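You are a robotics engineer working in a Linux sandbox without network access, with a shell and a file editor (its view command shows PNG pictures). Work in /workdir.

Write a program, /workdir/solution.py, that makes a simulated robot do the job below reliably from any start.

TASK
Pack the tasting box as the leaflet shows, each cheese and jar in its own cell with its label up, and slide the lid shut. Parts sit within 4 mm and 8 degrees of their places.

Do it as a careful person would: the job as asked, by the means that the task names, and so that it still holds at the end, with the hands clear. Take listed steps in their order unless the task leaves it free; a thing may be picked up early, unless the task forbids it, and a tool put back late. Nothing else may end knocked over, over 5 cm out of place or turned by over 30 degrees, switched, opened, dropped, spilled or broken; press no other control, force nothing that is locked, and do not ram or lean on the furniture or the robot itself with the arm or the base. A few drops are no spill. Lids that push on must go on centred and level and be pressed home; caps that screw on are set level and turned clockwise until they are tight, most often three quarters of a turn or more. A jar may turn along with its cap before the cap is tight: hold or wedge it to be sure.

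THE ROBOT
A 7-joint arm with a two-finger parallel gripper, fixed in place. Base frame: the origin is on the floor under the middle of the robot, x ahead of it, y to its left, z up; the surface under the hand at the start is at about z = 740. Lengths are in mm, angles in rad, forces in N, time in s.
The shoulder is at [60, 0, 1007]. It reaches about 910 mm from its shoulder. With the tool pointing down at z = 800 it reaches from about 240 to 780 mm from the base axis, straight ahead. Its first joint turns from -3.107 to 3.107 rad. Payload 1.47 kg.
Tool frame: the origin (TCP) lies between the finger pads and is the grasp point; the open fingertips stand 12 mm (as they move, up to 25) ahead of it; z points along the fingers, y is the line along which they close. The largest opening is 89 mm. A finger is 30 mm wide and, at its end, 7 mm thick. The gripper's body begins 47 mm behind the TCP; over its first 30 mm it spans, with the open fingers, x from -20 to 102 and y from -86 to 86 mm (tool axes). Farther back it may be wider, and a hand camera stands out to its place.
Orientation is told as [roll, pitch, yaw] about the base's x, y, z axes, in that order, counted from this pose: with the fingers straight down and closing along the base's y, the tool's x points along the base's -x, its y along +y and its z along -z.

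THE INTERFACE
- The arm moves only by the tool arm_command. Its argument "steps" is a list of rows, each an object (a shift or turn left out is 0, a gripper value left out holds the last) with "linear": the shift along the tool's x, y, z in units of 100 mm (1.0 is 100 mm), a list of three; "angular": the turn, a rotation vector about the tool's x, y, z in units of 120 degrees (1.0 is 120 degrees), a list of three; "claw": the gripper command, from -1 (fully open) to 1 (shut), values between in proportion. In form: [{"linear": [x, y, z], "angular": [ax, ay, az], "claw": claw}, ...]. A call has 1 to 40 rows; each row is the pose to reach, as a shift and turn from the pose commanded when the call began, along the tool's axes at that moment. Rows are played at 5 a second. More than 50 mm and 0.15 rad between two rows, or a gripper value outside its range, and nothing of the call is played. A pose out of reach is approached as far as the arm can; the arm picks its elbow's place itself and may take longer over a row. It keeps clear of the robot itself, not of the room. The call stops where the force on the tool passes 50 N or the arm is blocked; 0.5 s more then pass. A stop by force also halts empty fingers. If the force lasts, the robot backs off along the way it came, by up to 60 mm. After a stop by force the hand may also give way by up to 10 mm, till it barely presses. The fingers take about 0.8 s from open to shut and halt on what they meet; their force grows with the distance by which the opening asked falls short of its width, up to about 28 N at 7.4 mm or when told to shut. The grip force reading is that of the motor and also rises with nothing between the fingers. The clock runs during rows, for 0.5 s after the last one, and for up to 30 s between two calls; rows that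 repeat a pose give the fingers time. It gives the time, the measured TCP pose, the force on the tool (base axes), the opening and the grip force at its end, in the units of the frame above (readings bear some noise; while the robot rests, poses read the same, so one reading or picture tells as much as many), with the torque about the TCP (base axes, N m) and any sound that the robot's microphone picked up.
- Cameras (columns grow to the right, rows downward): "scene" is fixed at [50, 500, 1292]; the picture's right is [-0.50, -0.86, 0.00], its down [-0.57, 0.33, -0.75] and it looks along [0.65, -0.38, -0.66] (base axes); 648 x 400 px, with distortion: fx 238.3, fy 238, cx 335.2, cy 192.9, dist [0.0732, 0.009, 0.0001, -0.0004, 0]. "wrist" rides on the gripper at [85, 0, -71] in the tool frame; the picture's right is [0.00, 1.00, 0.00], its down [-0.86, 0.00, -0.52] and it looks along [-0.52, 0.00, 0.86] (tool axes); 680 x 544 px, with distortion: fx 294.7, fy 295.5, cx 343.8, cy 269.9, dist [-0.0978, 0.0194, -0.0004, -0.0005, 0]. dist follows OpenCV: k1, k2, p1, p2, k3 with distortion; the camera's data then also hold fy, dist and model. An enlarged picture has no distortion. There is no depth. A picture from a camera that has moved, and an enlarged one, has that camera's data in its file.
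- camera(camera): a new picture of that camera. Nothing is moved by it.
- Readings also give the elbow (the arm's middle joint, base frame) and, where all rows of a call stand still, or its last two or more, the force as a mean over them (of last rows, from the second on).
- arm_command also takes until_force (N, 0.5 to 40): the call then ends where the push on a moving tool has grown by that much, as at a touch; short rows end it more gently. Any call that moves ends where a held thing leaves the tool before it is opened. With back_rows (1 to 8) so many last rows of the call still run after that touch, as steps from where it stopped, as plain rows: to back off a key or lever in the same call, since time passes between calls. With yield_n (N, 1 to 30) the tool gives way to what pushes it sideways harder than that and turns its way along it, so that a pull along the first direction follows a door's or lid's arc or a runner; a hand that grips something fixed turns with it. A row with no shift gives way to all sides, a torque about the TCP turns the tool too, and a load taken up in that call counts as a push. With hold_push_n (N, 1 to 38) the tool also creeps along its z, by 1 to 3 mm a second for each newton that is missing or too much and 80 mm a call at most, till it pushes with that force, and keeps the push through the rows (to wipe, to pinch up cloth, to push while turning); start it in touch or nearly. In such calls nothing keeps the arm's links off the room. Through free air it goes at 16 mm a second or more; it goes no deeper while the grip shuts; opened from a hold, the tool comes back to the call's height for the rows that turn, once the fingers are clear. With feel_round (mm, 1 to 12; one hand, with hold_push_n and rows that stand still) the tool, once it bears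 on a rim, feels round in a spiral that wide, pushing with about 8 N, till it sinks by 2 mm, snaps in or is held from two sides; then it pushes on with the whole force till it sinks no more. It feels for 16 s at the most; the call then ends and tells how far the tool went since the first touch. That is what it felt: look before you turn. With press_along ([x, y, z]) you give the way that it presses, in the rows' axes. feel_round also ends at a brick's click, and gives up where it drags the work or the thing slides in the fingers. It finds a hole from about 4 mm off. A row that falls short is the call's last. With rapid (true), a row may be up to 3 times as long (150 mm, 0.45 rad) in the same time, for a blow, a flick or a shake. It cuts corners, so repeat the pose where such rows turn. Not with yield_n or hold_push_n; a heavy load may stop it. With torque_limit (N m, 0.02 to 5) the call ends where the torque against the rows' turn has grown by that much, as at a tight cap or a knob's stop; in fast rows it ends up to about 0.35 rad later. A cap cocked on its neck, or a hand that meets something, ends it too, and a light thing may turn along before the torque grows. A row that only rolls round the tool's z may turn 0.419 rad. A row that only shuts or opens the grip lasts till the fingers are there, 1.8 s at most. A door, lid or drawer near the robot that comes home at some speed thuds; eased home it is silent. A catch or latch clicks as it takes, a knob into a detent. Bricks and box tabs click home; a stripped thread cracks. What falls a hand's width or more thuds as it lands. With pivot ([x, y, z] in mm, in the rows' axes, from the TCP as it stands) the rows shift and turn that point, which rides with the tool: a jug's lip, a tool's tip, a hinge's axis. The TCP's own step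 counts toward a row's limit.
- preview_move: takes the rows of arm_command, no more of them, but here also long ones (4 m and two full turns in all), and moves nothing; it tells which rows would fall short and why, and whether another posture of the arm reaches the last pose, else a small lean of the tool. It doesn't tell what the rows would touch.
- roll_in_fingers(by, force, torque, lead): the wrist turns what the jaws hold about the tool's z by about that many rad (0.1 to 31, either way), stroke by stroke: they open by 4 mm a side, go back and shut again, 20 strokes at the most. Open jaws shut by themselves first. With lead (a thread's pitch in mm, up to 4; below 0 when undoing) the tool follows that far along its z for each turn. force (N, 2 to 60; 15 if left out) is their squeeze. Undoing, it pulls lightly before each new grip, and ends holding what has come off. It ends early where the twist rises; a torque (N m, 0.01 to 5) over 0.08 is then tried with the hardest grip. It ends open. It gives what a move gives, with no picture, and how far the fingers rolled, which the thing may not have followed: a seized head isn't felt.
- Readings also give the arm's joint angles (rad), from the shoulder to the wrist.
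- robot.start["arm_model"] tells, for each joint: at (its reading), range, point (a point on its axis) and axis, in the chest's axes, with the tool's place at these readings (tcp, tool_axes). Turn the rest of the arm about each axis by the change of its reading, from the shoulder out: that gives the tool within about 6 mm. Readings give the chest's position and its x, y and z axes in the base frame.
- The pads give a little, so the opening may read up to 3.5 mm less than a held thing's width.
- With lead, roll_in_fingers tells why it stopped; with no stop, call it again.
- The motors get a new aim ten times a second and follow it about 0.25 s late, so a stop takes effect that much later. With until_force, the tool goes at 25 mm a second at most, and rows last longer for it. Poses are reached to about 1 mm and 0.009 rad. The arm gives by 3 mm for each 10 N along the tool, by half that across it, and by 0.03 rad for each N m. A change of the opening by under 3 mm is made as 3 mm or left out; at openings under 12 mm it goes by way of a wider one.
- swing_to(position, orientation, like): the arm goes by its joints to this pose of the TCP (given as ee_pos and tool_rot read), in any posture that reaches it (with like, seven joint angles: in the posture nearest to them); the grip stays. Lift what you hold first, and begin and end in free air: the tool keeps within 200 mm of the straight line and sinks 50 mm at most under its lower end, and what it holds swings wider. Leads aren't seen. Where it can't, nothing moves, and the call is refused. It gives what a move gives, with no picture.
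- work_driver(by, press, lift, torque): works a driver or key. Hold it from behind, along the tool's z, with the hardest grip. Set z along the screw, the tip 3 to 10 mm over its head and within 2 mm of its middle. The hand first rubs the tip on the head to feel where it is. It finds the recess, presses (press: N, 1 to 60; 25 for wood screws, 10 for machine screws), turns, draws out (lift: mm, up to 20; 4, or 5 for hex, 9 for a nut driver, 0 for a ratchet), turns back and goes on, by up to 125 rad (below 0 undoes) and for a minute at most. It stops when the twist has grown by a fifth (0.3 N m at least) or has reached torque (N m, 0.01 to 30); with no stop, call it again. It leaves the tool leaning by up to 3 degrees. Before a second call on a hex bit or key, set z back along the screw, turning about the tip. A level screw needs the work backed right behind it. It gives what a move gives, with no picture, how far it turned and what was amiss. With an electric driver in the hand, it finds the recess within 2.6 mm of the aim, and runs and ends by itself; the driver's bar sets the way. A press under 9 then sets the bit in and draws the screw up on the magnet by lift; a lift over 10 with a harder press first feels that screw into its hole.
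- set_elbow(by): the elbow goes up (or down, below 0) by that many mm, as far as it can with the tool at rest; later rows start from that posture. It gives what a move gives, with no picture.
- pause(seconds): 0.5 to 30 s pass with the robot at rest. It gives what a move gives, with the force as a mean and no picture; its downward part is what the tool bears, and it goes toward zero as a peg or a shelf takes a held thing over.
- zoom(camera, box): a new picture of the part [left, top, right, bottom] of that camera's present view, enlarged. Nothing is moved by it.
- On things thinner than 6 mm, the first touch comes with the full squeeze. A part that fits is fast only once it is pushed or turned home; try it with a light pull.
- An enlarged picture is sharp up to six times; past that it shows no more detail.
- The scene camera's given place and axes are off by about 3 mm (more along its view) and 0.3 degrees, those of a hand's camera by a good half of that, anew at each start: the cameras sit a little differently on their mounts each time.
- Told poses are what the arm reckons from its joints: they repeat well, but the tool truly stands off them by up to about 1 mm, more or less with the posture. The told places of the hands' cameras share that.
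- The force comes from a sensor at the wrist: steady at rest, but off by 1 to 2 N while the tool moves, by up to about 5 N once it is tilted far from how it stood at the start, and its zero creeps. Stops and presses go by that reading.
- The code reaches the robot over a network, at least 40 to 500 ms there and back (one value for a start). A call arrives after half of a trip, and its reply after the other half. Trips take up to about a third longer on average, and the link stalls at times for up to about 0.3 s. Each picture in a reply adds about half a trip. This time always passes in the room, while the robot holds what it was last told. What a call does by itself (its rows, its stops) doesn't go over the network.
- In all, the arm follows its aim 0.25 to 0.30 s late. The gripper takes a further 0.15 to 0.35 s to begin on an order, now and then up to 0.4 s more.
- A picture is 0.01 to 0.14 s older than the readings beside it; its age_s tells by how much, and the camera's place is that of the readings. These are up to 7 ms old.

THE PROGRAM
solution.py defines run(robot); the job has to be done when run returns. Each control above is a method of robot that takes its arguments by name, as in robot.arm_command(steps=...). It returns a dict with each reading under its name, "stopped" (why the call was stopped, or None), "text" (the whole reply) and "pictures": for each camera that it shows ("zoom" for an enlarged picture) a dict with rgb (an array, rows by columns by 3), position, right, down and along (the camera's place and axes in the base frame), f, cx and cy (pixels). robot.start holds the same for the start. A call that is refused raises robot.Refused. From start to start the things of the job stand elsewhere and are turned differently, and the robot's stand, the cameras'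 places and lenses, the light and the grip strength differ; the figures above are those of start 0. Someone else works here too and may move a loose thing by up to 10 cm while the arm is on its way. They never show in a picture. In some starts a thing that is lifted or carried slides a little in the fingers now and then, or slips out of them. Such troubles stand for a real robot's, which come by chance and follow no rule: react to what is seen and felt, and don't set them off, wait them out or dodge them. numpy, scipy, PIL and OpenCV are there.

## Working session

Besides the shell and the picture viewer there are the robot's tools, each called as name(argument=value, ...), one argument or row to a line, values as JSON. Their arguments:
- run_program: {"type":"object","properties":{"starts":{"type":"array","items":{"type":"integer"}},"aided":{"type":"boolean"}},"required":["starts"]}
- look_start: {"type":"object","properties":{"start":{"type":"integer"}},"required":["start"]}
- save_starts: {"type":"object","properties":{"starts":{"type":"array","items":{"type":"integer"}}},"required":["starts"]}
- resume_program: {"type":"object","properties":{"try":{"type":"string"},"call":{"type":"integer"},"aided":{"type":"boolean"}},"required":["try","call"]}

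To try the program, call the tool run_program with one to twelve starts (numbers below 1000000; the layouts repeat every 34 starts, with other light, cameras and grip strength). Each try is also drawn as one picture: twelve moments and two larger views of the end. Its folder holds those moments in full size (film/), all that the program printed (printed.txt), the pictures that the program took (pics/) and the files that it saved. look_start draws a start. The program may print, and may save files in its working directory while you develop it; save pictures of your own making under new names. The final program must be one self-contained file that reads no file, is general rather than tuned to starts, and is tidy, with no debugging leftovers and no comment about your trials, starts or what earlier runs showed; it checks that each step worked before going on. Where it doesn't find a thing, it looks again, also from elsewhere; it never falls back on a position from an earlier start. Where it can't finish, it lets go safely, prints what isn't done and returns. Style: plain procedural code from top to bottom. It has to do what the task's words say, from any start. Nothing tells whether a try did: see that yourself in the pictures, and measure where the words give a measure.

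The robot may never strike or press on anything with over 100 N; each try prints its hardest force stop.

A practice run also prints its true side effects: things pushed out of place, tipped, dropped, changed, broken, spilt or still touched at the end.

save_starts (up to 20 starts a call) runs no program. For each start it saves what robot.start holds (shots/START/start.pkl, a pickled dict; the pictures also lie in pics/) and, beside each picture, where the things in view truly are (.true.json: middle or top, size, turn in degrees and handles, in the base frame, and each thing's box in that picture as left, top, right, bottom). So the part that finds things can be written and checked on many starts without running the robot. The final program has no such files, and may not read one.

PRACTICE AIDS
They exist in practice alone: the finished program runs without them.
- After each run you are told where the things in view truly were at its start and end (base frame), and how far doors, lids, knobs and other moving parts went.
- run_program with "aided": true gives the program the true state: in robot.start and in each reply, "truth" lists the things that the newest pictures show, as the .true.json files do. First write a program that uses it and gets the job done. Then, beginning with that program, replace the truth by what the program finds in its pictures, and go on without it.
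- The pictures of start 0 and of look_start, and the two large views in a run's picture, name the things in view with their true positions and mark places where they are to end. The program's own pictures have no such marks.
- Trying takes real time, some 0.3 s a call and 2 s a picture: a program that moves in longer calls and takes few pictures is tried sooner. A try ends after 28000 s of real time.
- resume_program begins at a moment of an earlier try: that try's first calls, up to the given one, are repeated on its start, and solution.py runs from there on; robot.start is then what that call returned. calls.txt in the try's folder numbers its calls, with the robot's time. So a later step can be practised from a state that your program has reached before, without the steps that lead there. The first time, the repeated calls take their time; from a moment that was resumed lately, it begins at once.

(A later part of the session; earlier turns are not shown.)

```bash
cd /workdir; cat dev/parts/a_head.py dev/parts/b_move.py
```

```text
"""Pack the tasting box as its leaflet shows and slide the lid shut.

Lengths are in mm and angles in rad. Poses are 4x4 matrices in the base frame.
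A thing's own frame has its origin in the middle of its underside; +x of the box
is its low, open end and +x of the lid is its handle.
"""
import itertools

import cv2
import numpy as np
from scipy.optimize import least_squares
from scipy.spatial.transform import Rotation

TABLE = 740.0
SHOULDER = np.array([60.0, 0.0, 1007.0])
DOWN = np.diag([-1.0, 1.0, -1.0, 1.0])  # the tool at roll = pitch = yaw = 0
FULL_OPEN = 88.8

FLOOR, WEB_TOP, SILL, GROOVE_TOP, RIM = 5.0, 35.0, 54.0, 60.3, 66.0  # heights in the box
SLOT_X, CELL_X, CELL_Y = 31.33, 62.67, 32.0
HANDLE_X = 87.5
LID_HOME = 3.5  # x of the shut lid in the box

# name: colour class, radius, height
GOODS = {
    "chilli cheese": ("red", 25.3, 40.0),
    "nettle cheese": ("green", 25.3, 40.0),
    "young cheese": ("yellow", 25.3, 40.0),
    "old cheese": ("black", 25.3, 40.0),
    "fig jar": ("purple", 22.5, 44.0),
    "mustard jar": ("white", 22.5, 44.0),
}

rig = {}  # the robot, its last reply and what has been learnt about its camera
world = {}  # name: pose of each thing that has been found


# ---------------------------------------------------------------- geometry

def shift(x=0.0, y=0.0, z=0.0):
    pose = np.eye(4)
    pose[:3, 3] = x, y, z
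    return pose


def turn(x=0.0, y=0.0, z=0.0):
    pose = np.eye(4)
    pose[:3, :3] = Rotation.from_rotvec([x, y, z]).as_matrix()
    return pose


def flat_pose(x, y, z, yaw):
    return shift(x, y, z) @ turn(z=yaw)


def inv(pose):
    return np.linalg.inv(pose)


def apply(pose, points):
    return np.asarray(points, float) @ pose[:3, :3].T + pose[:3, 3]


def rotvec(pose):
    return Rotation.from_matrix(pose[:3, :3]).as_rotvec()


def yaw_of(pose):
    return np.arctan2(pose[1, 0], pose[0, 0])


def tilt_of(pose):
    return np.arccos(np.clip(pose[2, 2], -1, 1))


def wrap(angle):
    return (angle + np.pi) % (2 * np.pi) - np.pi


def unit(v):
    return v / np.maximum(np.linalg.norm(v, axis=-1, keepdims=True), 1e-9)


def apart(a, b):
    return np.linalg.norm(a[:3, 3] - b[:3, 3])


def ramp(value, low, high):
    return np.clip((value - low) / (high - low), 0, 1)


def corners(slab):
    """A slab is (x0, x1, y0, y1, z0, z1)."""
    return np.array(list(itertools.product(slab[0:2], slab[2:4], slab[4:6])), float)


def slab_edges(slab):
    c = corners(slab)
    return [(c[i], c[i | bit]) for i in range(8) for bit in (1, 2, 4) if not i & bit]


def both_sides(slab):
    return [slab, (*slab[:2], -slab[3], -slab[2], *slab[4:])]


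def chain(*points):
    return list(zip(points, points[1:]))


def mirrored(edges):
    return list(edges) + [(np.multiply(a, (1, -1, 1)), np.multiply(b, (1, -1, 1))) for a, b in edges]


def ray_hits(origin, rays, slabs):
    """Distance along each ray to each slab (rays by slabs), infinite for a miss."""
    bounds = np.asarray(slabs, float).reshape(-1, 3, 2) - origin[None, :, None]
    t = bounds[None] / np.where(np.abs(rays) < 1e-9, 1e-9, rays)[:, None, :, None]
    near, far = t.min(3).max(2), t.max(3).min(2)
    return np.where((near < far) & (near > 0), near, np.inf)


# ---------------------------------------------------------------- shapes

def box_shape():
    slabs = [(-100, 100, -70, 70, 0, FLOOR), (-100, -92, -70, 70, 0, RIM), (92, 100, -70, 70, 0, SILL),
             (-92, 92, -2, 2, 0, WEB_TOP)]
    for slab in (-100, 100, 62, 70, 0, SILL), (-100, 100, 66, 70, 0, RIM), (-100, 100, 62, 70, GROOVE_TOP, RIM):
        slabs += both_sides(slab)
    edges = chain((100, 0, 0), (100, 70, 0), (-100, 70, 0), (-100, 0, 0))
    edges += chain((-100, 0, RIM), (-100, 70, RIM), (100, 70, RIM), (100, 62, RIM), (-92, 62, RIM), (-92, 0, RIM))
    edges += [((x, 70, 0), (x, 70, RIM)) for x in (-100, 100)]
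    edges += [((92, 0, SILL), (92, 62, SILL)), ((100, 0, SILL), (100, 66, SILL))]
    edges += [((a, 2, WEB_TOP), (b, 2, WEB_TOP)) for a, b in ((-92, -36), (-27, 27), (36, 92))]
    return {"slabs": slabs, "colours": ["wood"] * len(slabs), "edges": mirrored(edges),
            "hull": (-100, 100, -70, 70, 0, RIM)}


def lid_shape():
    handle = (HANDLE_X - 7, HANDLE_X + 7, -59, 59, 5, 19)
    edges = []
    for z in 0, 5:
        edges += chain((-95.5, 0, z), (-95.5, 61, z), (-87.5, 65, z), (95.5, 65, z), (95.5, 0, z))
    return {"slabs": [(-87.5, 95.5, -65, 65, 0, 5), (-95.5, -87.5, -61.5, 61.5, 0, 5), handle],
            "colours": ["wood", "wood", "brown"], "edges": mirrored(edges) + slab_edges(handle),
            "creases": False, "hull": (-95.5, 95.5, -65, 65, 0, 19)}


def plate_shape(slab, colour):
    return {"slabs": [slab], "colours": [colour], "edges": slab_edges(slab), "creases": False, "hull": slab}


def round_shape(colour, radius, height):
    """A cheese is seen by its rounded outline, a jar by that of its cap."""
    if colour in ("purple", "white"):
        profile = [(radius, height - 10), (radius, height - 1), (radius - 1, height)]
    else:
        arc = np.linspace(0, np.pi / 2, 4)
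        profile = [(radius - 6 + 6 * np.cos(a), z + s * 6 * np.sin(a)) for a in arc
                   for z, s in ((6, -1), (height - 6, 1))]
    around = np.linspace(0, 2 * np.pi, 48, endpoint=False)
    skin = np.array([(r * np.cos(a), r * np.sin(a), z) for r, z in profile for a in around])
    hull = (-radius, radius, -radius, radius, 0, height)
    return {"skin": skin, "colours": [colour], "slabs": [hull], "hull": hull}


SHEET = turn(x=-np.radians(27.0))  # the leaflet's sheet leans back from its bottom edge
SHAPES = {name: round_shape(*facts) for name, facts in GOODS.items()}
SHAPES["box"] = box_shape()
SHAPES["lid"] = lid_shape()
SHAPES["leaflet"] = plate_shape((-210, 210, 0, 1, 0, 297), "paper")
DIVIDERS = ("divider 1", "divider 2")
SHAPES.update({name: plate_shape((-2, 2, -61, 61, 0, 30), "brown") for name in DIVIDERS})


def finger_tip(width):
    """How far the fingertips stand ahead of the TCP at this opening."""
    return np.sqrt(55.0 ** 2 - (width / 2 - 8.9) ** 2) - 30.0


def finger_slabs(width):
    tip, half = finger_tip(width), width / 2
    return (both_sides((-16, 16, half, half + 8, tip - 40, tip))
            + both_sides((-18, 18, max(half - 8, 0), half + 18, tip - 56, tip - 38))
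            + [(-20, 20, -half - 42, half + 42, -80, tip - 52), (-22, 22, -55, 55, -80, -46)])


# ---------------------------------------------------------------- reach and clearance

def surface_points(slab, spacing):
    axes = [np.linspace(a, b, int(np.ceil((b - a) / spacing)) + 1) for a, b in zip(slab[::2], slab[1::2])]
    points = np.array(list(itertools.product(*axes)))
    return points[np.any((points == slab[::2]) | (points == slab[1::2]), axis=1)]


def hand_points(width):
    """Points on the hand, its camera and the wrist, in the tool frame."""
    slabs = finger_slabs(width) + [(50, 104, -28, 28, -115, -47), (-45, 45, -56, 56, -200, -75),
                                   (-55, 55, -55, 55, -300, -200)]
    return np.vstack([surface_points(slab, 8 if k < 4 else 25) for k, slab in enumerate(slabs)])


def gap_to(name, points, pose=None):
    """Distance from each point to a thing, negative inside it."""
    local = apply(inv(world[name] if pose is None else pose), points)
    hull = (-210, 210, 0, 130, -60, 297) if name == "leaflet" else SHAPES[name]["hull"]
    beyond = np.maximum(hull[::2] - local, local - hull[1::2])
    if name in GOODS:
        beyond[..., 0] = beyond[..., 1] = np.hypot(local[..., 0], local[..., 1]) - hull[1]
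        beyond = beyond[..., 1:]
    return np.linalg.norm(beyond.clip(0), axis=-1) + beyond.max(-1).clip(None, 0)


def clearance(points, skip=()):
    """The least distance from these points to the robot's foot and the things found so far."""
    foot = np.hypot(*(points[..., :2] - SHOULDER[:2]).T).min() - 90
    return min([foot] + [gap_to(name, points).min() for name in world if name not in skip])


def split_lean(pose):
    """A tool pose as its lean from upright (a level rotation vector) and its yaw."""
    axis = np.cross((0, 0, 1), -pose[:3, 2])
    lean = unit(axis) * np.arctan2(np.linalg.norm(axis), -pose[2, 2])
    return lean, yaw_of(turn(*-lean) @ pose @ DOWN)


def polar(pose):
    """Radius, bearing and height about the first joint; the last joint's turn; the lean seen along the bearing."""
    x, y, z = pose[:3, 3] - (SHOULDER[0], 0, 0)
    bearing = np.arctan2(y, x)
    lean, yaw = split_lean(pose)
    return np.array([np.hypot(x, y), bearing, z, wrap(yaw - bearing - np.pi), *apply(turn(z=-bearing), lean)[:2]])


def from_polar(c):
    return (shift(SHOULDER[0]) @ turn(z=c[1]) @ shift(c[0], 0, c[2]) @ turn(c[4], c[5])
            @ turn(z=c[3] + np.pi) @ DOWN)


def stretch_left(pose):
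    """How much farther the wrist could get from the shoulder at this tool pose."""
    x, y, z = apply(inv(pose), SHOULDER)
    return 648 - np.hypot(np.hypot(x, y) - 76, z + 247)


def reach_margin(pose):
    """Room to spare (mm) against full stretch, the robot's own body and the last joint's stop."""
    c = polar(pose)
    return min(stretch_left(pose) - 12, c[0] - 215, (2.7 - abs(c[3])) * 100)


def upright(x, y, z, yaw):
    return flat_pose(x, y, z, yaw) @ DOWN


def leaned(pose, angle):
    """The pose with the fingers swung away from the robot by this angle."""
    c = polar(pose)
    c[5] -= angle
    return from_polar(c)


def raised(pose, by):
    return shift(z=by) @ pose


# ---------------------------------------------------------------- moving

def call(control, **arguments):
    reply = getattr(rig["robot"], control)(**arguments)
    if "ee_pos" in reply:
        rig["now"] = reply
    return reply


def tool():
    pose = shift(*rig["now"]["ee_pos"])
    pose[:3, :3] = Rotation.from_euler("xyz", rig["now"]["tool_rot"]).as_matrix()
    return pose @ DOWN


def opening():
    return float(np.clip(rig["now"]["gripper_width"], 0, FULL_OPEN))


def claw_for(width):
    return float(np.clip(1 - 2 * width / FULL_OPEN, -1, 1))


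def play(poses, widths=None, **options):
    """Run through these tool poses, one per row; gives the reason if the arm was stopped."""
    for first in range(0, len(poses), 40):
        back, rows = inv(tool()), []
        for k in range(first, min(first + 40, len(poses))):
            step = back @ poses[k]
            rows.append({"linear": (step[:3, 3] / 100).tolist(), "angular": (rotvec(step) / np.radians(120)).tolist()})
            if widths is not None:
                rows[-1]["claw"] = claw_for(widths[k])
        stopped = call("arm_command", steps=rows, **options)["stopped"]
        if stopped:
            return stopped
    return None


def between(start, goal, step):
    change = np.concatenate([goal[:3, 3] - start[:3, 3], rotvec(goal @ inv(start))])
    count = int(np.ceil(max(np.linalg.norm(change[:3]) / step, np.linalg.norm(change[3:]) / min(0.12, step / 100), 1)))
    return [nudged(start, change * k / count) for k in range(1, count + 1)]


def line(goal, step=25.0, rest=1, **options):
    """Go straight to a pose, by step mm per row, and stay there for some rows."""
    return play(between(tool(), goal, step) + [goal] * rest, **options)


def settle(goal):
    """Take out what is left between the tool and a pose."""
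    for _ in range(3):
        if apart(tool(), goal) < 0.35 and np.linalg.norm(rotvec(goal @ inv(tool()))) < 0.0025:
            break
        line(goal, rest=2)


def grip(width):
    call("arm_command", steps=[{"claw": claw_for(width)}] * 2)
    return opening()


def polar_path(stations, step):
    poses = []
    for a, b in zip(stations, stations[1:]):
        d = b - a
        length = np.linalg.norm([d[0], d[1] * max(a[0], b[0]), d[2]])
        angle = abs(d[1] + d[3]) + np.hypot(d[4], d[5]) + abs(d[1]) * max(np.hypot(*a[4:]), np.hypot(*b[4:]))
        count = int(np.ceil(max(length / step, angle / (step * 0.003)) - 0.01))
        poses += [from_polar(a + d * k / count) for k in range(1, count + 1)]
    return poses


def travel(goal):
    """Swing to a pose in free air, by the lowest way that keeps the hand and its load clear."""
    start, end = polar(tool()), polar(goal)
    start[3] += 2 * np.pi * np.round((-rig["now"]["joint angles"][6] - start[3]) / (2 * np.pi))
    points = hand_points(opening())
    if rig.get("held"):
        points = np.vstack([points, apply(rig["in hand"], surface_points(SHAPES[rig["held"]]["hull"], 20))])
    skip = [rig.get("held")]
    wanted = min(20, clearance(apply(tool(), points), skip) - 1, clearance(apply(goal, points), skip) - 1)
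    best = (-np.inf, [])
    for height, radius in itertools.product((0, 900, 960, 1040, 1120), (900, 560, 470, 380, 320)):
        stations = [start, start.copy(), end.copy(), end]
        for c in stations[1:3]:
            c[0], c[2] = min(c[0], radius), max(c[2], height)
        path = polar_path(stations, 32 if rig.get("held") else 42) + [goal]
        room = min(min(clearance(apply(pose, points), skip), stretch_left(pose) + 20) for pose in path)
        if room > best[0]:
            best = (room, path)
        if room >= wanted:
            break
    stopped = None
    for first in range(0, len(best[1]), 18):
        stopped = stopped or play(best[1][first:first + 18] + [goal] * (first + 18 >= len(best[1])))
    return stopped
```

```bash
cd /workdir; cat dev/parts/c_see.py
```

```text
# ---------------------------------------------------------------- pictures

def told_camera(data):
    pose = shift(*data["position"])
    axes = np.column_stack([data["right"], data["down"], data["along"]])
    pose[:3, :3] = Rotation.from_matrix(axes).as_matrix()
    return pose


def prepare(data, width):
    """A wrist picture without distortion, with its colour classes and the hand masked out."""
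    rgb, centre = data["rgb"], np.array([data["cx"], data["cy"]])
    seen = np.ones(rgb.shape[:2], np.uint8)
    if "dist" in data:
        lens = np.array([[data["f"], 0, centre[0]], [0, data["fy"], centre[1]], [0, 0, 1]])
        centre = centre + 40
        ideal = np.array([[data["f"], 0, centre[0]], [0, data["f"], centre[1]], [0, 0, 1]])
        maps = cv2.initUndistortRectifyMap(lens, np.asarray(data["dist"], float), None, ideal,
                                           (rgb.shape[1] + 80, rgb.shape[0] + 80), cv2.CV_32FC1)
        rgb = cv2.remap(rgb, *maps, cv2.INTER_CUBIC, borderMode=cv2.BORDER_REPLICATE)
        seen = cv2.remap(seen, *maps, cv2.INTER_NEAREST)
    pic = {"rgb": cv2.GaussianBlur(rgb.astype(np.float32), (0, 0), 0.7), "f": data["f"], "centre": centre,
           "told": told_camera(data), "seen": seen}
    pic["tool"] = pic["told"] @ inv(rig["mount"])
    for slab in finger_slabs(width):
        blot(pic, apply(pic["tool"], corners(np.add(slab, [-2, 2] * 3))))
    pic["class"] = colour_classes(pic)
    return pic


def eye(pic):
    return pic["told"] @ rig["mount error"]


def project(pic, points, camera=None):
    local = apply(inv(eye(pic) if camera is None else camera), points)
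    return local[..., :2] / np.maximum(local[..., 2:], 5.0) * pic["f"] + pic["centre"]


def blot(pic, points):
    """Mask out what a convex body with these corners covers."""
    outline = cv2.convexHull(project(pic, points).clip(-20000, 20000).astype(np.int32))
    cv2.fillConvexPoly(pic["seen"], outline, 0)


def without(pics, names):
    """Copies of the pictures in which these things are masked out."""
    copies = [dict(pic, seen=pic["seen"].copy()) for pic in pics]
    for pic, name in itertools.product(copies, names):
        if name in world:
            blot(pic, apply(world[name], corners(np.add(SHAPES[name]["hull"], [-3, 3] * 3))))
    return copies


def sample(image, pixels):
    pixels = np.asarray(pixels, np.float32)
    return cv2.remap(image, pixels[..., 0], pixels[..., 1], cv2.INTER_LINEAR)


def colour_classes(pic):
    """Soft masks by hue, saturation and lightness, with the blue table as the reference."""
    log = np.log(pic["rgb"].clip(0) + 12)
    tone = np.dstack([log[..., 0] - log[..., 1], log[..., 2] - log[..., 1], log.mean(2)])
    blueness = tone[..., 1] - tone[..., 0]
    table = (blueness > 0.12) & (blueness < 0.6) & (np.abs(tone[..., :2].sum(2)) < 0.12)
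    table &= (tone[..., 2] > 4.5) & (pic["seen"] > 0)
    if table.mean() > 0.04:
        rig["table tones"] = rig.get("table tones", []) + [np.median(tone[table], axis=0)]
    reference = np.median(rig.get("table tones", [(-0.13, 0.11, 5.0)]), axis=0)
    if table.mean() > 0.04:
        reference[2] = rig["table tones"][-1][2]
    u, v, light = np.moveaxis((tone - reference - (0.12, -0.12, 0)).astype(np.float32), 2, 0)
    hue, strength = np.degrees(np.arctan2(v, u)), np.hypot(u, v)

    def band(low, high, soft):
        return ramp(hue, low - soft, low + soft) * ramp(hue, high + soft, high - soft)

    neutral = ramp(strength, 0.17, 0.11) * ramp(v - u, 0.19, 0.11)
    return {
        "table": ramp(v - u, 0.10, 0.18) * ramp(np.abs(u + v), 0.16, 0.08) * ramp(strength, 0.42, 0.32),
        "wood": band(-92, -54, 3) * ramp(strength, 0.08, 0.2) * ramp(strength, 0.75, 0.62),
        "brown": band(-54, -25, 3) * ramp(strength, 0.08, 0.24),
        "red": band(-25, 15, 5) * ramp(strength, 0.25, 0.5),
        "yellow": band(-100, -66, 3) * ramp(strength, 0.36, 0.56),
        "green": band(-165, -108, 8) * ramp(strength, 0.12, 0.32),
        "purple": band(25, 85, 10) * ramp(strength, 0.08, 0.2),
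        "black": neutral * ramp(light, -0.12, -0.35),
        "white": neutral * ramp(light, 0.15, 0.35),
        "paper": neutral * ramp(light, -0.1, 0.1),
    }


# ---------------------------------------------------------------- fitting a shape to its edges

def outline_samples(shape, origin):
    """Points and tangents on the outline of a convex shape seen from origin, and its colour."""
    skin = shape["skin"]
    ahead = unit(skin.mean(0) - origin)
    across = unit(np.cross(ahead, (0.61, 0.53, 0.59)))
    local = (skin - origin) @ np.column_stack([across, np.cross(ahead, across), ahead])
    ring = skin[cv2.convexHull((1000 * local[:, :2] / local[:, 2:]).astype(np.float32), returnPoints=False).ravel()]
    points, tangents = along_edges(chain(*ring, ring[0]), 3.0)
    normals = unit(np.cross(tangents, points - origin))
    tangents *= np.sign(np.sum(normals * (points - skin.mean(0)), axis=1))[:, None]
    return points, tangents, np.tile([0, -1], (len(points), 1))


def along_edges(edges, spacing):
    points, tangents = [], []
    for a, b in np.array(edges, float):
        count = max(1, int(np.linalg.norm(b - a) / spacing))
        points += [a + (b - a) * (k + 0.5) / count for k in range(count)]
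        tangents += [unit(b - a)] * count
    return np.array(points), np.array(tangents)


def edge_samples(shape, origin):
    """Visible edge points, their tangents and the slab seen on either side (-1: background)."""
    if "skin" in shape:
        return outline_samples(shape, origin)
    if "points" not in shape:
        shape["points"], shape["tangents"] = along_edges(shape["edges"], 4.0)
    points, tangents = shape["points"], shape["tangents"]
    visible = ray_hits(origin, unit(points - origin), shape["slabs"]).min(1) > np.linalg.norm(points - origin, axis=1) - 1
    points, tangents = points[visible], tangents[visible]
    normals = unit(np.cross(tangents, points - origin))
    sides = []
    for side in -0.4, 0.4:
        hits = ray_hits(origin, unit(points + side * normals - origin), shape["slabs"])
        sides.append(np.where(np.isfinite(hits.min(1)), hits.argmin(1), -1))
    return points, tangents, np.column_stack(sides)


def match_edges(pic, shape, pose, reach, creases):
    """Look across each expected edge, up to reach mm away, for the change of colour that it should show."""
    origin = apply(inv(pose), eye(pic)[:3, 3])
    points, tangents, sides = edge_samples(shape, origin)
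    names = np.array(shape["colours"] + [""])[sides]
    crease = names[:, 0] == names[:, 1]
    pixels = project(pic, apply(pose, points))
    along = unit(project(pic, apply(pose, points + tangents)) - pixels)
    out = project(pic, apply(pose, points + unit(np.cross(tangents, points - origin)))) - pixels
    normals = along[:, ::-1] * (1, -1)
    scale = np.sum(out * normals, axis=1)
    normals, scale = normals * np.sign(scale)[:, None], np.maximum(np.abs(scale), 1e-3)
    keep = (sample(pic["seen"], pixels[None])[0] > 0) & (~crease | (creases and shape.get("creases", True)))
    if keep.sum() < 3:
        return None
    points, names, crease, pixels, normals, scale = (a[keep] for a in (points, names, crease, pixels, normals, scale))
    half = int(np.ceil(max(reach * np.median(scale), 2))) + 3
    lines = pixels[:, None] + np.arange(-half, half + 1)[None, :, None] * normals[:, None]
    rgb = sample(pic["rgb"], lines)
    slope = np.linalg.norm(rgb[:, 4:-2] - rgb[:, 2:-4], axis=2) / (rgb[:, 3:-3].mean(2) + 30)
    step = np.zeros(lines.shape[:2], np.float32)
    for colour in set(shape["colours"]):
        step += sample(pic["class"][colour], lines) * ((names[:, 0] == colour) * 1.0 - (names[:, 1] == colour))[:, None]
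    change = np.clip(step[:, :-6] + step[:, 1:-5] - step[:, 5:-1] - step[:, 6:], 0, 2) / 2
    change[crease] = 1.0
    score = np.minimum(slope, 0.3 + 0.3 * slope) * ramp(change, 0.15, 0.7)
    score *= cv2.erode(sample(pic["seen"], lines), np.ones((1, 7)))[:, 3:-3]
    offsets = np.arange(-half + 3, half - 2)
    best = np.argmax(score * (1 - 0.5 * (offsets / (half - 2)) ** 2), axis=1).clip(1, len(offsets) - 2)
    rows = np.arange(len(points))
    left, peak, right = (slope[rows, best + k] for k in (-1, 0, 1))
    offset = offsets[best] + np.clip(0.5 * (right - left) / np.maximum(2 * peak - left - right, 1e-6), -1, 1)
    found = score[rows, best] > 0.05
    return {"pic": pic, "points": points[found], "pixels": (pixels + offset[:, None] * normals)[found],
            "normals": normals[found], "scale": scale[found], "expected": len(points)}


def edge_errors(match, pose, camera=None):
    missed = project(match["pic"], apply(pose, match["points"]), camera) - match["pixels"]
    return np.sum(missed * match["normals"], axis=1) / match["scale"]


def nudged(pose, step):
    moved = turn(*step[3:]) @ pose
    moved[:3, 3] = pose[:3, 3] + step[:3]
    return moved


ON_TABLE = np.array([30, 30, 0.02, 1e-4, 1e-4, 0.3])  # how freely a fit may shift and turn a thing
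LOOSE = np.array([30, 30, 10, 0.1, 0.1, 0.3])
STANDING = np.array([30, 30, 0.02, 1e-4, 1e-4, 1e-4])


def fit(pics, name, start, freedom, reaches=(8, 4, 2, 1.2)):
    """The pose at which the thing's edges match the pictures, and the share of them that do."""
    shape, step, matches = SHAPES[name], np.zeros(6), []
    for reach in reaches:
        matches = [match_edges(pic, shape, nudged(start, step), reach, reach < 3) for pic in pics]
        matches = [match for match in matches if match]
        if sum(len(match["points"]) for match in matches) < 8:
            return start, 0.0

        def errors(trial):
            misses = np.concatenate([edge_errors(match, nudged(start, trial)) for match in matches]) / (0.25 * reach)
            return np.concatenate([np.sign(misses) * np.sqrt(np.log1p(misses ** 2)), trial / freedom])

        step = least_squares(errors, step, x_scale=np.minimum(freedom, [1, 1, 1, 0.01, 0.01, 0.01]), max_nfev=12).x
    pose = nudged(start, step)
    good = sum(np.sum(np.abs(edge_errors(m, pose)) < 0.5 + 0.7 / m["scale"]) for m in matches)
    return pose, good / max(sum(match["expected"] for match in matches), 20)


# ---------------------------------------------------------------- finding things on the table

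CELL = 3.0  # mm per cell of a map


def map_grid(middle, half):
    steps = np.arange(-half, half + 1, CELL)
    return np.dstack(np.meshgrid(middle[0] + steps, middle[1] + steps))


def class_maps(pics, grid, colour, height):
    """For each picture, a colour class laid out on the plane at this height, NaN where not seen."""
    points = np.dstack([grid, np.full(grid.shape[:2], TABLE + height)])
    maps = []
    for pic in pics:
        pixels = project(pic, points)
        maps.append(np.where(sample(pic["seen"], pixels) > 0, sample(pic["class"][colour], pixels), np.nan))
    return np.array(maps, np.float32)


def mean_map(pics, grid, colour, height, unseen=0.0):
    maps = class_maps(pics, grid, colour, height)
    count = np.isfinite(maps).sum(0)
    return np.where(count > 0, np.nansum(maps, axis=0) / np.maximum(count, 1), unseen).astype(np.float32)


def mean_over(image, region, size, yaw=0.0):
    """At each cell, the mean of a map over region(x, y), which is turned by yaw."""
    steps = np.arange(-int(size / CELL), int(size / CELL) + 1) * CELL
    x, y = np.meshgrid(steps, steps)
    kernel = region(x * np.cos(yaw) + y * np.sin(yaw), y * np.cos(yaw) - x * np.sin(yaw)).astype(np.float32)
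    return cv2.filter2D(image, -1, kernel / kernel.sum(), borderType=cv2.BORDER_CONSTANT)


def ring(inner, outer):
    return lambda x, y: (np.hypot(x, y) >= inner) & (np.hypot(x, y) <= outer)


def patch(x0, x1, y0, y1):
    return lambda x, y: (x >= x0) & (x <= x1) & (y >= y0) & (y <= y1)


def frame(length, width, inner, outer):
    def region(x, y):
        outside = np.maximum(np.abs(x) - length / 2, np.abs(y) - width / 2)
        return (outside >= inner) & (outside <= outer)
    return region


def peaks(grid, score_at, yaws, count, spread):
    """The best few (score, x, y, yaw), at least spread apart."""
    scores = np.array([score_at(yaw) for yaw in yaws])
    best, which, found = scores.max(0), scores.argmax(0), []
    for _ in range(count):
        cell = np.unravel_index(best.argmax(), best.shape)
        found.append((best[cell], *grid[cell], yaws[which[cell]]))
        best[np.linalg.norm(grid - grid[cell], axis=2) < spread] = -9
    return found


def on_table(pics, grid, inner, outer):
    return ramp(mean_over(mean_map(pics, grid, "table", 0), ring(inner, outer), outer), 0.05, 0.25)


def box_guesses(pics, grid):
    wood = np.minimum(mean_map(pics, grid, "wood", 0, 0.5), mean_map(pics, grid, "wood", RIM, 0.5))
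    backed = on_table(pics, grid, 125, 170)

    def score(yaw):
        return backed * (mean_over(wood, frame(200, 140, -12, 0), 140, yaw)
                         - mean_over(wood, frame(200, 140, 0, 12), 140, yaw))

    return [flat_pose(x, y, TABLE, yaw + flip) for s, x, y, yaw in peaks(grid, score, np.arange(0, np.pi, 0.07), 2, 40)
            for flip in (0, np.pi) if s > 0.25]


def lid_guesses(pics, grid):
    wood, brown = mean_map(pics, grid, "wood", 16, 0.4), mean_map(pics, grid, "brown", 28, 0.2)
    backed = on_table(pics, grid, 120, 160)

    def score(yaw):
        return backed * (mean_over(wood, patch(-95, 78, -65, 65), 135, yaw)
                         - mean_over(wood, frame(191, 130, 2, 14), 135, yaw)
                         + 0.5 * mean_over(brown, patch(78, 97, -59, 59), 135, yaw))

    return [flat_pose(x, y, TABLE + lift, yaw) for s, x, y, yaw in peaks(grid, score, np.arange(0, 2 * np.pi, 0.09), 2, 40)
            for lift in (2, 13) if s > 0.5]


def divider_guesses(pics, grid):
    brown = mean_map(pics, grid, "brown", 28)
    timber = brown + mean_map(pics, grid, "wood", 28)
    backed = on_table(pics, grid, 70, 120)

    def score(yaw):
        return backed * (mean_over(brown, patch(-4, 4, -60, 60), 80, yaw)
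                         - mean_over(timber, frame(10, 122, 10, 18), 80, yaw))

    return [flat_pose(x, y, TABLE + 6, yaw) for s, x, y, yaw in peaks(grid, score, np.arange(0, np.pi, 0.06), 3, 45)
            if s > 0.15]


def leaflet_guesses(pics, grid):
    paper, table = mean_map(pics, grid, "paper", 3, 0.2), mean_map(pics, grid, "table", 3, 0.3)

    def score(yaw):
        return (mean_over(paper, patch(-210, 210, 0, 14), 240, yaw) * mean_over(table, patch(-210, 210, -18, 0), 240, yaw)
                - 0.25 * mean_over(paper, lambda x, y: patch(212, 235, -10, 14)(np.abs(x), y), 240, yaw))

    return [flat_pose(x, y, TABLE, yaw) @ SHEET for s, x, y, yaw in peaks(grid, score, np.arange(0, 2 * np.pi, 0.05), 4, 60)
            if s > 0.15]


def goods_guesses(pics, grid, name):
    colour, radius, height = GOODS[name]
    own = mean_map(pics, grid, colour, height - 3)
    score = mean_over(own, ring(14, radius - 1), 60) - 0.7 * mean_over(own, ring(radius + 12, radius + 26), 60)
    score *= on_table(pics, grid, 35, 70)
    return [shift(x, y, TABLE) for s, x, y, _ in peaks(grid, lambda yaw: score, [0], 3, 40) if s > 0.25]


def find(pics, name, middle, half):
    """Search a square of the table for a thing; gives its pose and how well it fits, or None."""
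    grid = map_grid(middle, half)
    if name in GOODS:
        guesses, freedom = goods_guesses(pics, grid, name), STANDING
    elif name in DIVIDERS:
        guesses, freedom = divider_guesses(pics, grid), ON_TABLE
    else:
        guess, freedom = {"box": (box_guesses, ON_TABLE), "lid": (lid_guesses, LOOSE),
                          "leaflet": (leaflet_guesses, ON_TABLE)}[name]
        guesses = guess(pics, grid)
    fits = [fit(pics, name, guess, freedom, (14, 8, 4, 2)) for guess in guesses]
    return max(fits, key=lambda result: result[1], default=(None, 0.0))
```

```bash
cd /workdir; cat dev/parts/d_look.py dev/parts/e_take.py
```

```text
# ---------------------------------------------------------------- looking

def photo(points=None):
    """A wrist picture, enlarged to take in these points if any are given."""
    if points is None:
        return prepare(call("camera", camera="wrist")["pictures"]["wrist"], opening())
    lens = rig["lens"]
    local = apply(inv(tool() @ rig["mount"]), points)
    ideal = (local[:, :2] / np.maximum(local[:, 2:], 10)).clip(-1.4, 1.4)
    pixels = ideal * (1 + lens["dist"][0] * np.sum(ideal ** 2, axis=1, keepdims=True)) * lens["f"] + (lens["cx"], lens["cy"])
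    size = np.array(lens["rgb"].shape[1::-1])
    half = np.clip(np.max(np.ptp(pixels, axis=0) / size) * 0.5 + 0.02, 0.1, 0.5) * size
    middle = np.clip((pixels.min(0) + pixels.max(0)) / 2, half, size - half)
    box = [int(round(v)) for v in (*(middle - half), *(middle + half))]
    return prepare(call("zoom", camera="wrist", box=box)["pictures"]["zoom"], opening())


def photo_of(name, margin=12.0, pose=None):
    hull = np.add(SHAPES[name]["hull"], [-margin, margin, -margin, margin, 0, 0])
    return photo(apply(world[name] if pose is None else pose, corners(hull)))


def survey_view(bearing, radius=370.0):
    travel(from_polar([radius, bearing, 1200, 0, 0, -0.49]))
    call("pause", seconds=0.5)
    return photo()


def table_at(pics, bearing):
    """Whether the pictures show table within reach at this bearing."""
    grid = np.array([[from_polar([r, bearing + b, 0, 0, 0, 0])[:2, 3] for r in range(350, 800, 15)]
                     for b in np.linspace(-0.1, 0.1, 9)])
    return mean_map(pics, grid, "table", 0).mean() > 0.25


def survey():
    """Pictures from high above, over all of the table that the arm can reach."""
    first = polar(tool())[1]
    pics = [survey_view(first)]
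    for way in 1, -1:
        bearing = first + 0.55 * way
        while abs(bearing) < 2.6 and table_at(pics, bearing + 0.05 * way):
            pics.append(survey_view(bearing))
            bearing += 0.55 * way
    return pics


def begin(robot):
    rig.clear()
    world.clear()
    rig.update(robot=robot, now=robot.start, lens=robot.start["pictures"]["wrist"], held=None, packed=[])
    rig["mount"] = inv(tool()) @ told_camera(rig["lens"])
    rig["mount error"] = np.eye(4)


def freedom_of(name):
    if name in GOODS:
        return STANDING
    return LOOSE if name == "lid" else ON_TABLE


def others(name):
    """The things that may hide this one or be taken for it."""
    packed = rig["packed"] if name == "box" else ()
    return [other for other in world if other not in (name, rig.get("held"), *packed)]


def search(name):
    """Look for a thing all over the table."""
    for _ in range(2):
        pics = survey()
        rig["survey"] = pics
        pose, quality = find(without(pics, others(name)), name, table_middle(pics), 750)
        if quality > 0.28:
            world[name] = pose
            return
    raise RuntimeError(f"the {name} is nowhere to be seen")


def table_middle(pics):
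    grid = map_grid(SHOULDER, 900)[::8, ::8]
    return grid[mean_map(pics, grid, "table", 0) > 0.5].mean(0)


def spot(name, earlier=()):
    """Measure a thing from where the hand is; if it is gone, find it again. Gives the pictures that show it."""
    pics = [*earlier, photo_of(name)]
    pose, quality = fit(pics, name, world[name], freedom_of(name))
    note(f"spot {name} q {quality:.2f} moved {apart(pose, world[name]):.1f}", pose)
    if quality > 0.5:
        world[name] = pose
        return pics
    pose, quality = find(without([photo()], others(name)), name, world[name][:2, 3], 260)
    note(f"refind {name} q {quality:.2f}", pose)
    if quality > 0.4:
        world[name] = pose
    else:
        search(name)
    return None


def view_poses(name, height):
    """Upright poses straight above a thing that the arm can take, the last joint's turn rising."""
    radius, bearing = polar(world[name] @ DOWN)[:2]
    poses = [from_polar([np.clip(radius, 280, 600), bearing, TABLE + height, twist, 0, 0])
             for twist in np.linspace(-2.4, 2.4, 13)]
    return [pose for pose in poses if clearance(apply(pose, hand_points(FULL_OPEN))) > 25]


def calibrate():
    """Learn how the wrist camera really sits on its mount by looking at the box from several sides."""
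    for _ in range(4):
        poses = view_poses("box", 250) or view_poses("box", 330)
        poses = [poses[k] for k in np.unique(np.linspace(0, len(poses) - 1, 4).round().astype(int))]
        if polar(tool())[3] > 0:
            poses.reverse()
        sightings = []
        for pose in poses:
            travel(pose)
            call("pause", seconds=0.5)
            before, pics = world["box"], spot("box")
            if not pics or (sightings and apart(before, world["box"]) > 6):
                break
            if not sightings:
                both_ways = [fit(pics, "box", world["box"] @ turn(z=flip), LOOSE, (4, 2, 1.2)) for flip in (0, np.pi)]
                note(f"ends {both_ways[0][1]:.2f} {both_ways[1][1]:.2f}")
                if both_ways[1][1] > both_ways[0][1]:
                    world["box"] = world["box"] @ turn(z=np.pi)
            free, _ = fit(pics, "box", world["box"], LOOSE, (4, 2, 1.2))
            sightings.append((pics[0]["told"], apply(inv(eye(pics[0])) @ free, corners(SHAPES["box"]["hull"]))))
        else:
            break
    else:
        raise RuntimeError("the box can't be measured")

    def errors(x):
        mount, box = nudged(np.eye(4), x[:6]), nudged(world["box"], x[6:])
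        target = apply(box, corners(SHAPES["box"]["hull"]))
        misses = [(apply(told @ mount, seen) - target).ravel() for told, seen in sightings]
        return np.concatenate([*misses, x / [1.5, 1.5, 1.5, 0.002, 0.002, 0.002, 9, 9, 0.2, 0.002, 0.002, 0.1]])

    world["box"][2, 3] = TABLE
    result = least_squares(errors, np.zeros(12), x_scale=[1, 1, 1, 0.01, 0.01, 0.01] * 2)
    note(f"calibrated {result.x.round(4).tolist()} rms {np.std(result.fun[:-12]):.2f}")
    rig["mount error"] = nudged(np.eye(4), result.x[:6])
    world["box"] = nudged(world["box"], result.x[6:] * (1, 1, 0, 0, 0, 1))


# ---------------------------------------------------------------- taking hold and letting go

def grip_facts(name):
    """Width of the part that is gripped, the opening to come down with, and the fingertips' height on the thing."""
    if name in GOODS:
        _, radius, height = GOODS[name]
        return 2 * radius, 2 * radius + 16, height - 13
    return {"box": (4, 24, 13), "lid": (14, 30, 7)}.get(name, (4, 22, 16))


def grasps(name):
    """Ways to hold a thing: tool poses in its own frame, each with its lean about the closing line."""
    width, _, level = grip_facts(name)
    if name in GOODS:
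        seats = [turn(z=yaw) for yaw in np.arange(0, 2 * np.pi, np.pi / 12)]
    elif name == "lid":
        seats = [shift(HANDLE_X) @ turn(z=yaw) for yaw in (np.pi / 2, -np.pi / 2)]
    elif name == "box":
        seats = [turn(z=yaw) for yaw in (0, np.pi)]
    else:
        seats = [turn(z=yaw) @ shift(22) for yaw in (np.pi / 2, -np.pi / 2)]
    for lean in np.arange(0, 0.9, 0.1):
        tip = level + 16 * np.sin(lean) * (0.3 if name in GOODS else 1)
        for seat in seats:
            yield lean, seat @ shift(z=tip) @ turn(y=lean) @ DOWN @ shift(z=-finger_tip(width))


def plan_grasp(name, suits=lambda hold: True):
    """The most upright grasp within reach that has room for the fingers, in the thing's frame."""
    points = hand_points(grip_facts(name)[1])
    best = (-np.inf, None)
    for lean, hold in grasps(name):
        pose = world[name] @ hold
        reach = min(reach_margin(pose), reach_margin(raised(pose, 70)))
        if reach < 0 or 3 * 12 - 100 * lean < best[0]:
            continue
        room = min(clearance(apply(raised(pose, lift), points), [name]) for lift in (0, 25, 50, 110))
        score = 3 * min(room, 12) - 100 * lean - 200 * (room < 2) - 60 * (not suits(hold)) - 2 * abs(polar(pose)[3])
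        if score > best[0]:
            best = (score, hold)
    return best[1]


def above(pose, height):
    """A pose this much higher, drawn in towards the robot if it is out of reach."""
    c = polar(raised(pose, height))
    while stretch_left(from_polar(c)) < 14:
        c[0] -= 5
    return from_polar(c)


def take(name, suits=lambda hold: True):
    """Look at a thing, grip it and lift it; tries again if it has moved or the grip misses."""
    width, wide, _ = grip_facts(name)
    for _ in range(8):
        hold = plan_grasp(name, suits)
        if hold is None:
            raise RuntimeError(f"the {name} is out of reach")
        planned, pics = world[name], []
        note(f"take {name} polar {polar(planned @ hold).round(2)}")
        if opening() < 80:
            grip(FULL_OPEN)
        for height in {"box": (190,), "lid": (170, 70)}.get(name, (130, 55)):
            travel(above(world[name] @ hold, height))
            call("pause", seconds=0.5)
            pics = spot(name, pics if name == "lid" else ())
            if not pics or apart(planned, world[name]) > 15:
                break
        else:
            goal = world[name] @ hold
            near = raised(goal, 70 if name == "box" else 32)
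            way = between(tool(), near, 25) + [near] * 3
            play(way, [wide] * len(way))
            settle(near)
            stopped = line(goal, 8, until_force=5)
            if not stopped:
                settle(goal)
                grip(0 if width < 20 else width - 6)
                note(f"gripped {name}")
                if width - 4 < opening() < width + 2.5 and opening() > 1.5:
                    rig.update({"held": name, "in hand": inv(tool()) @ world[name]})
                    line(raised(tool(), 12), 6, rest=0)
                    line(above(tool(), 60), 18)
                    note("lifted")
                    if still_held():
                        return
                    rig["held"] = None
                grip(wide)
            note(f"missed {name} {stopped}")
            line(above(tool(), 70))
    raise RuntimeError(f"the {name} can't be gripped")


def still_held():
    width = grip_facts(rig["held"])[0]
    return opening() > max(width - 4.5, 1.5)


def measure_in_hand():
    """See how the held thing sits in the fingers; gives how far it has slid, or None if it can't be seen there."""
    name = rig["held"]
    if not still_held():
        return None
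    expected = tool() @ rig["in hand"]
    pic = photo_of(name, 8, expected)
    freedom = {"lid": LOOSE * 0.3, "box": LOOSE * 0.3}.get(name, np.array([9, 9, 3, 0.01, 0.01, 1e-4]))
    if name in DIVIDERS:
        freedom = np.array([9, 9, 0.3, 0.003, 0.003, 0.1])
    pose, quality = fit([pic], name, pic["tool"] @ rig["in hand"], freedom, (6, 3, 1.5, 0.8))
    seen = inv(pic["tool"]) @ pose
    change = inv(rig["in hand"]) @ seen
    note(f"in hand {name} q {quality:.2f} shift {(seen[:3, 3] - rig['in hand'][:3, 3]).round(2)} turn {np.degrees(rotvec(change)).round(2)}")
    if quality < 0.4:
        return None
    rig["in hand"] = seen
    return np.linalg.norm(change[:3, 3])


def tool_for(pose):
    """The tool pose that puts the held thing at this pose."""
    return pose @ inv(rig["in hand"])


def let_go(width, lift=70):
    name = rig["held"]
    world[name], rig["held"] = tool() @ rig["in hand"], None
    grip(width)
    line(raised(tool(), 30), 10, rest=0)
    line(above(tool(), lift - 30))


def check_box():
    """Measure the box from where the hand is, looking past what it holds; gives whether it is where it was."""
    pic = photo_of("box")
    if rig["held"]:
        blot(pic, apply(pic["tool"] @ rig["in hand"], corners(np.add(SHAPES[rig["held"]]["hull"], [-2, 2] * 3))))
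    pics = without([pic], rig["packed"])
    pose, quality = fit(pics, "box", world["box"], ON_TABLE, (6, 3, 1.5, 1))
    moved = apart(pose, world["box"])
    note(f"box q {quality:.2f} moved {(inv(world['box']) @ pose)[:3, 3].round(2)} {np.degrees(rotvec(inv(world['box']) @ pose))[2]:.2f}")
    if quality > 0.5:
        move_box_to(pose)
    return quality > 0.5 and moved < 8


def move_box_to(pose):
    for name in rig["packed"]:
        world[name] = pose @ inv(world["box"]) @ world[name]
    world["box"] = pose
```

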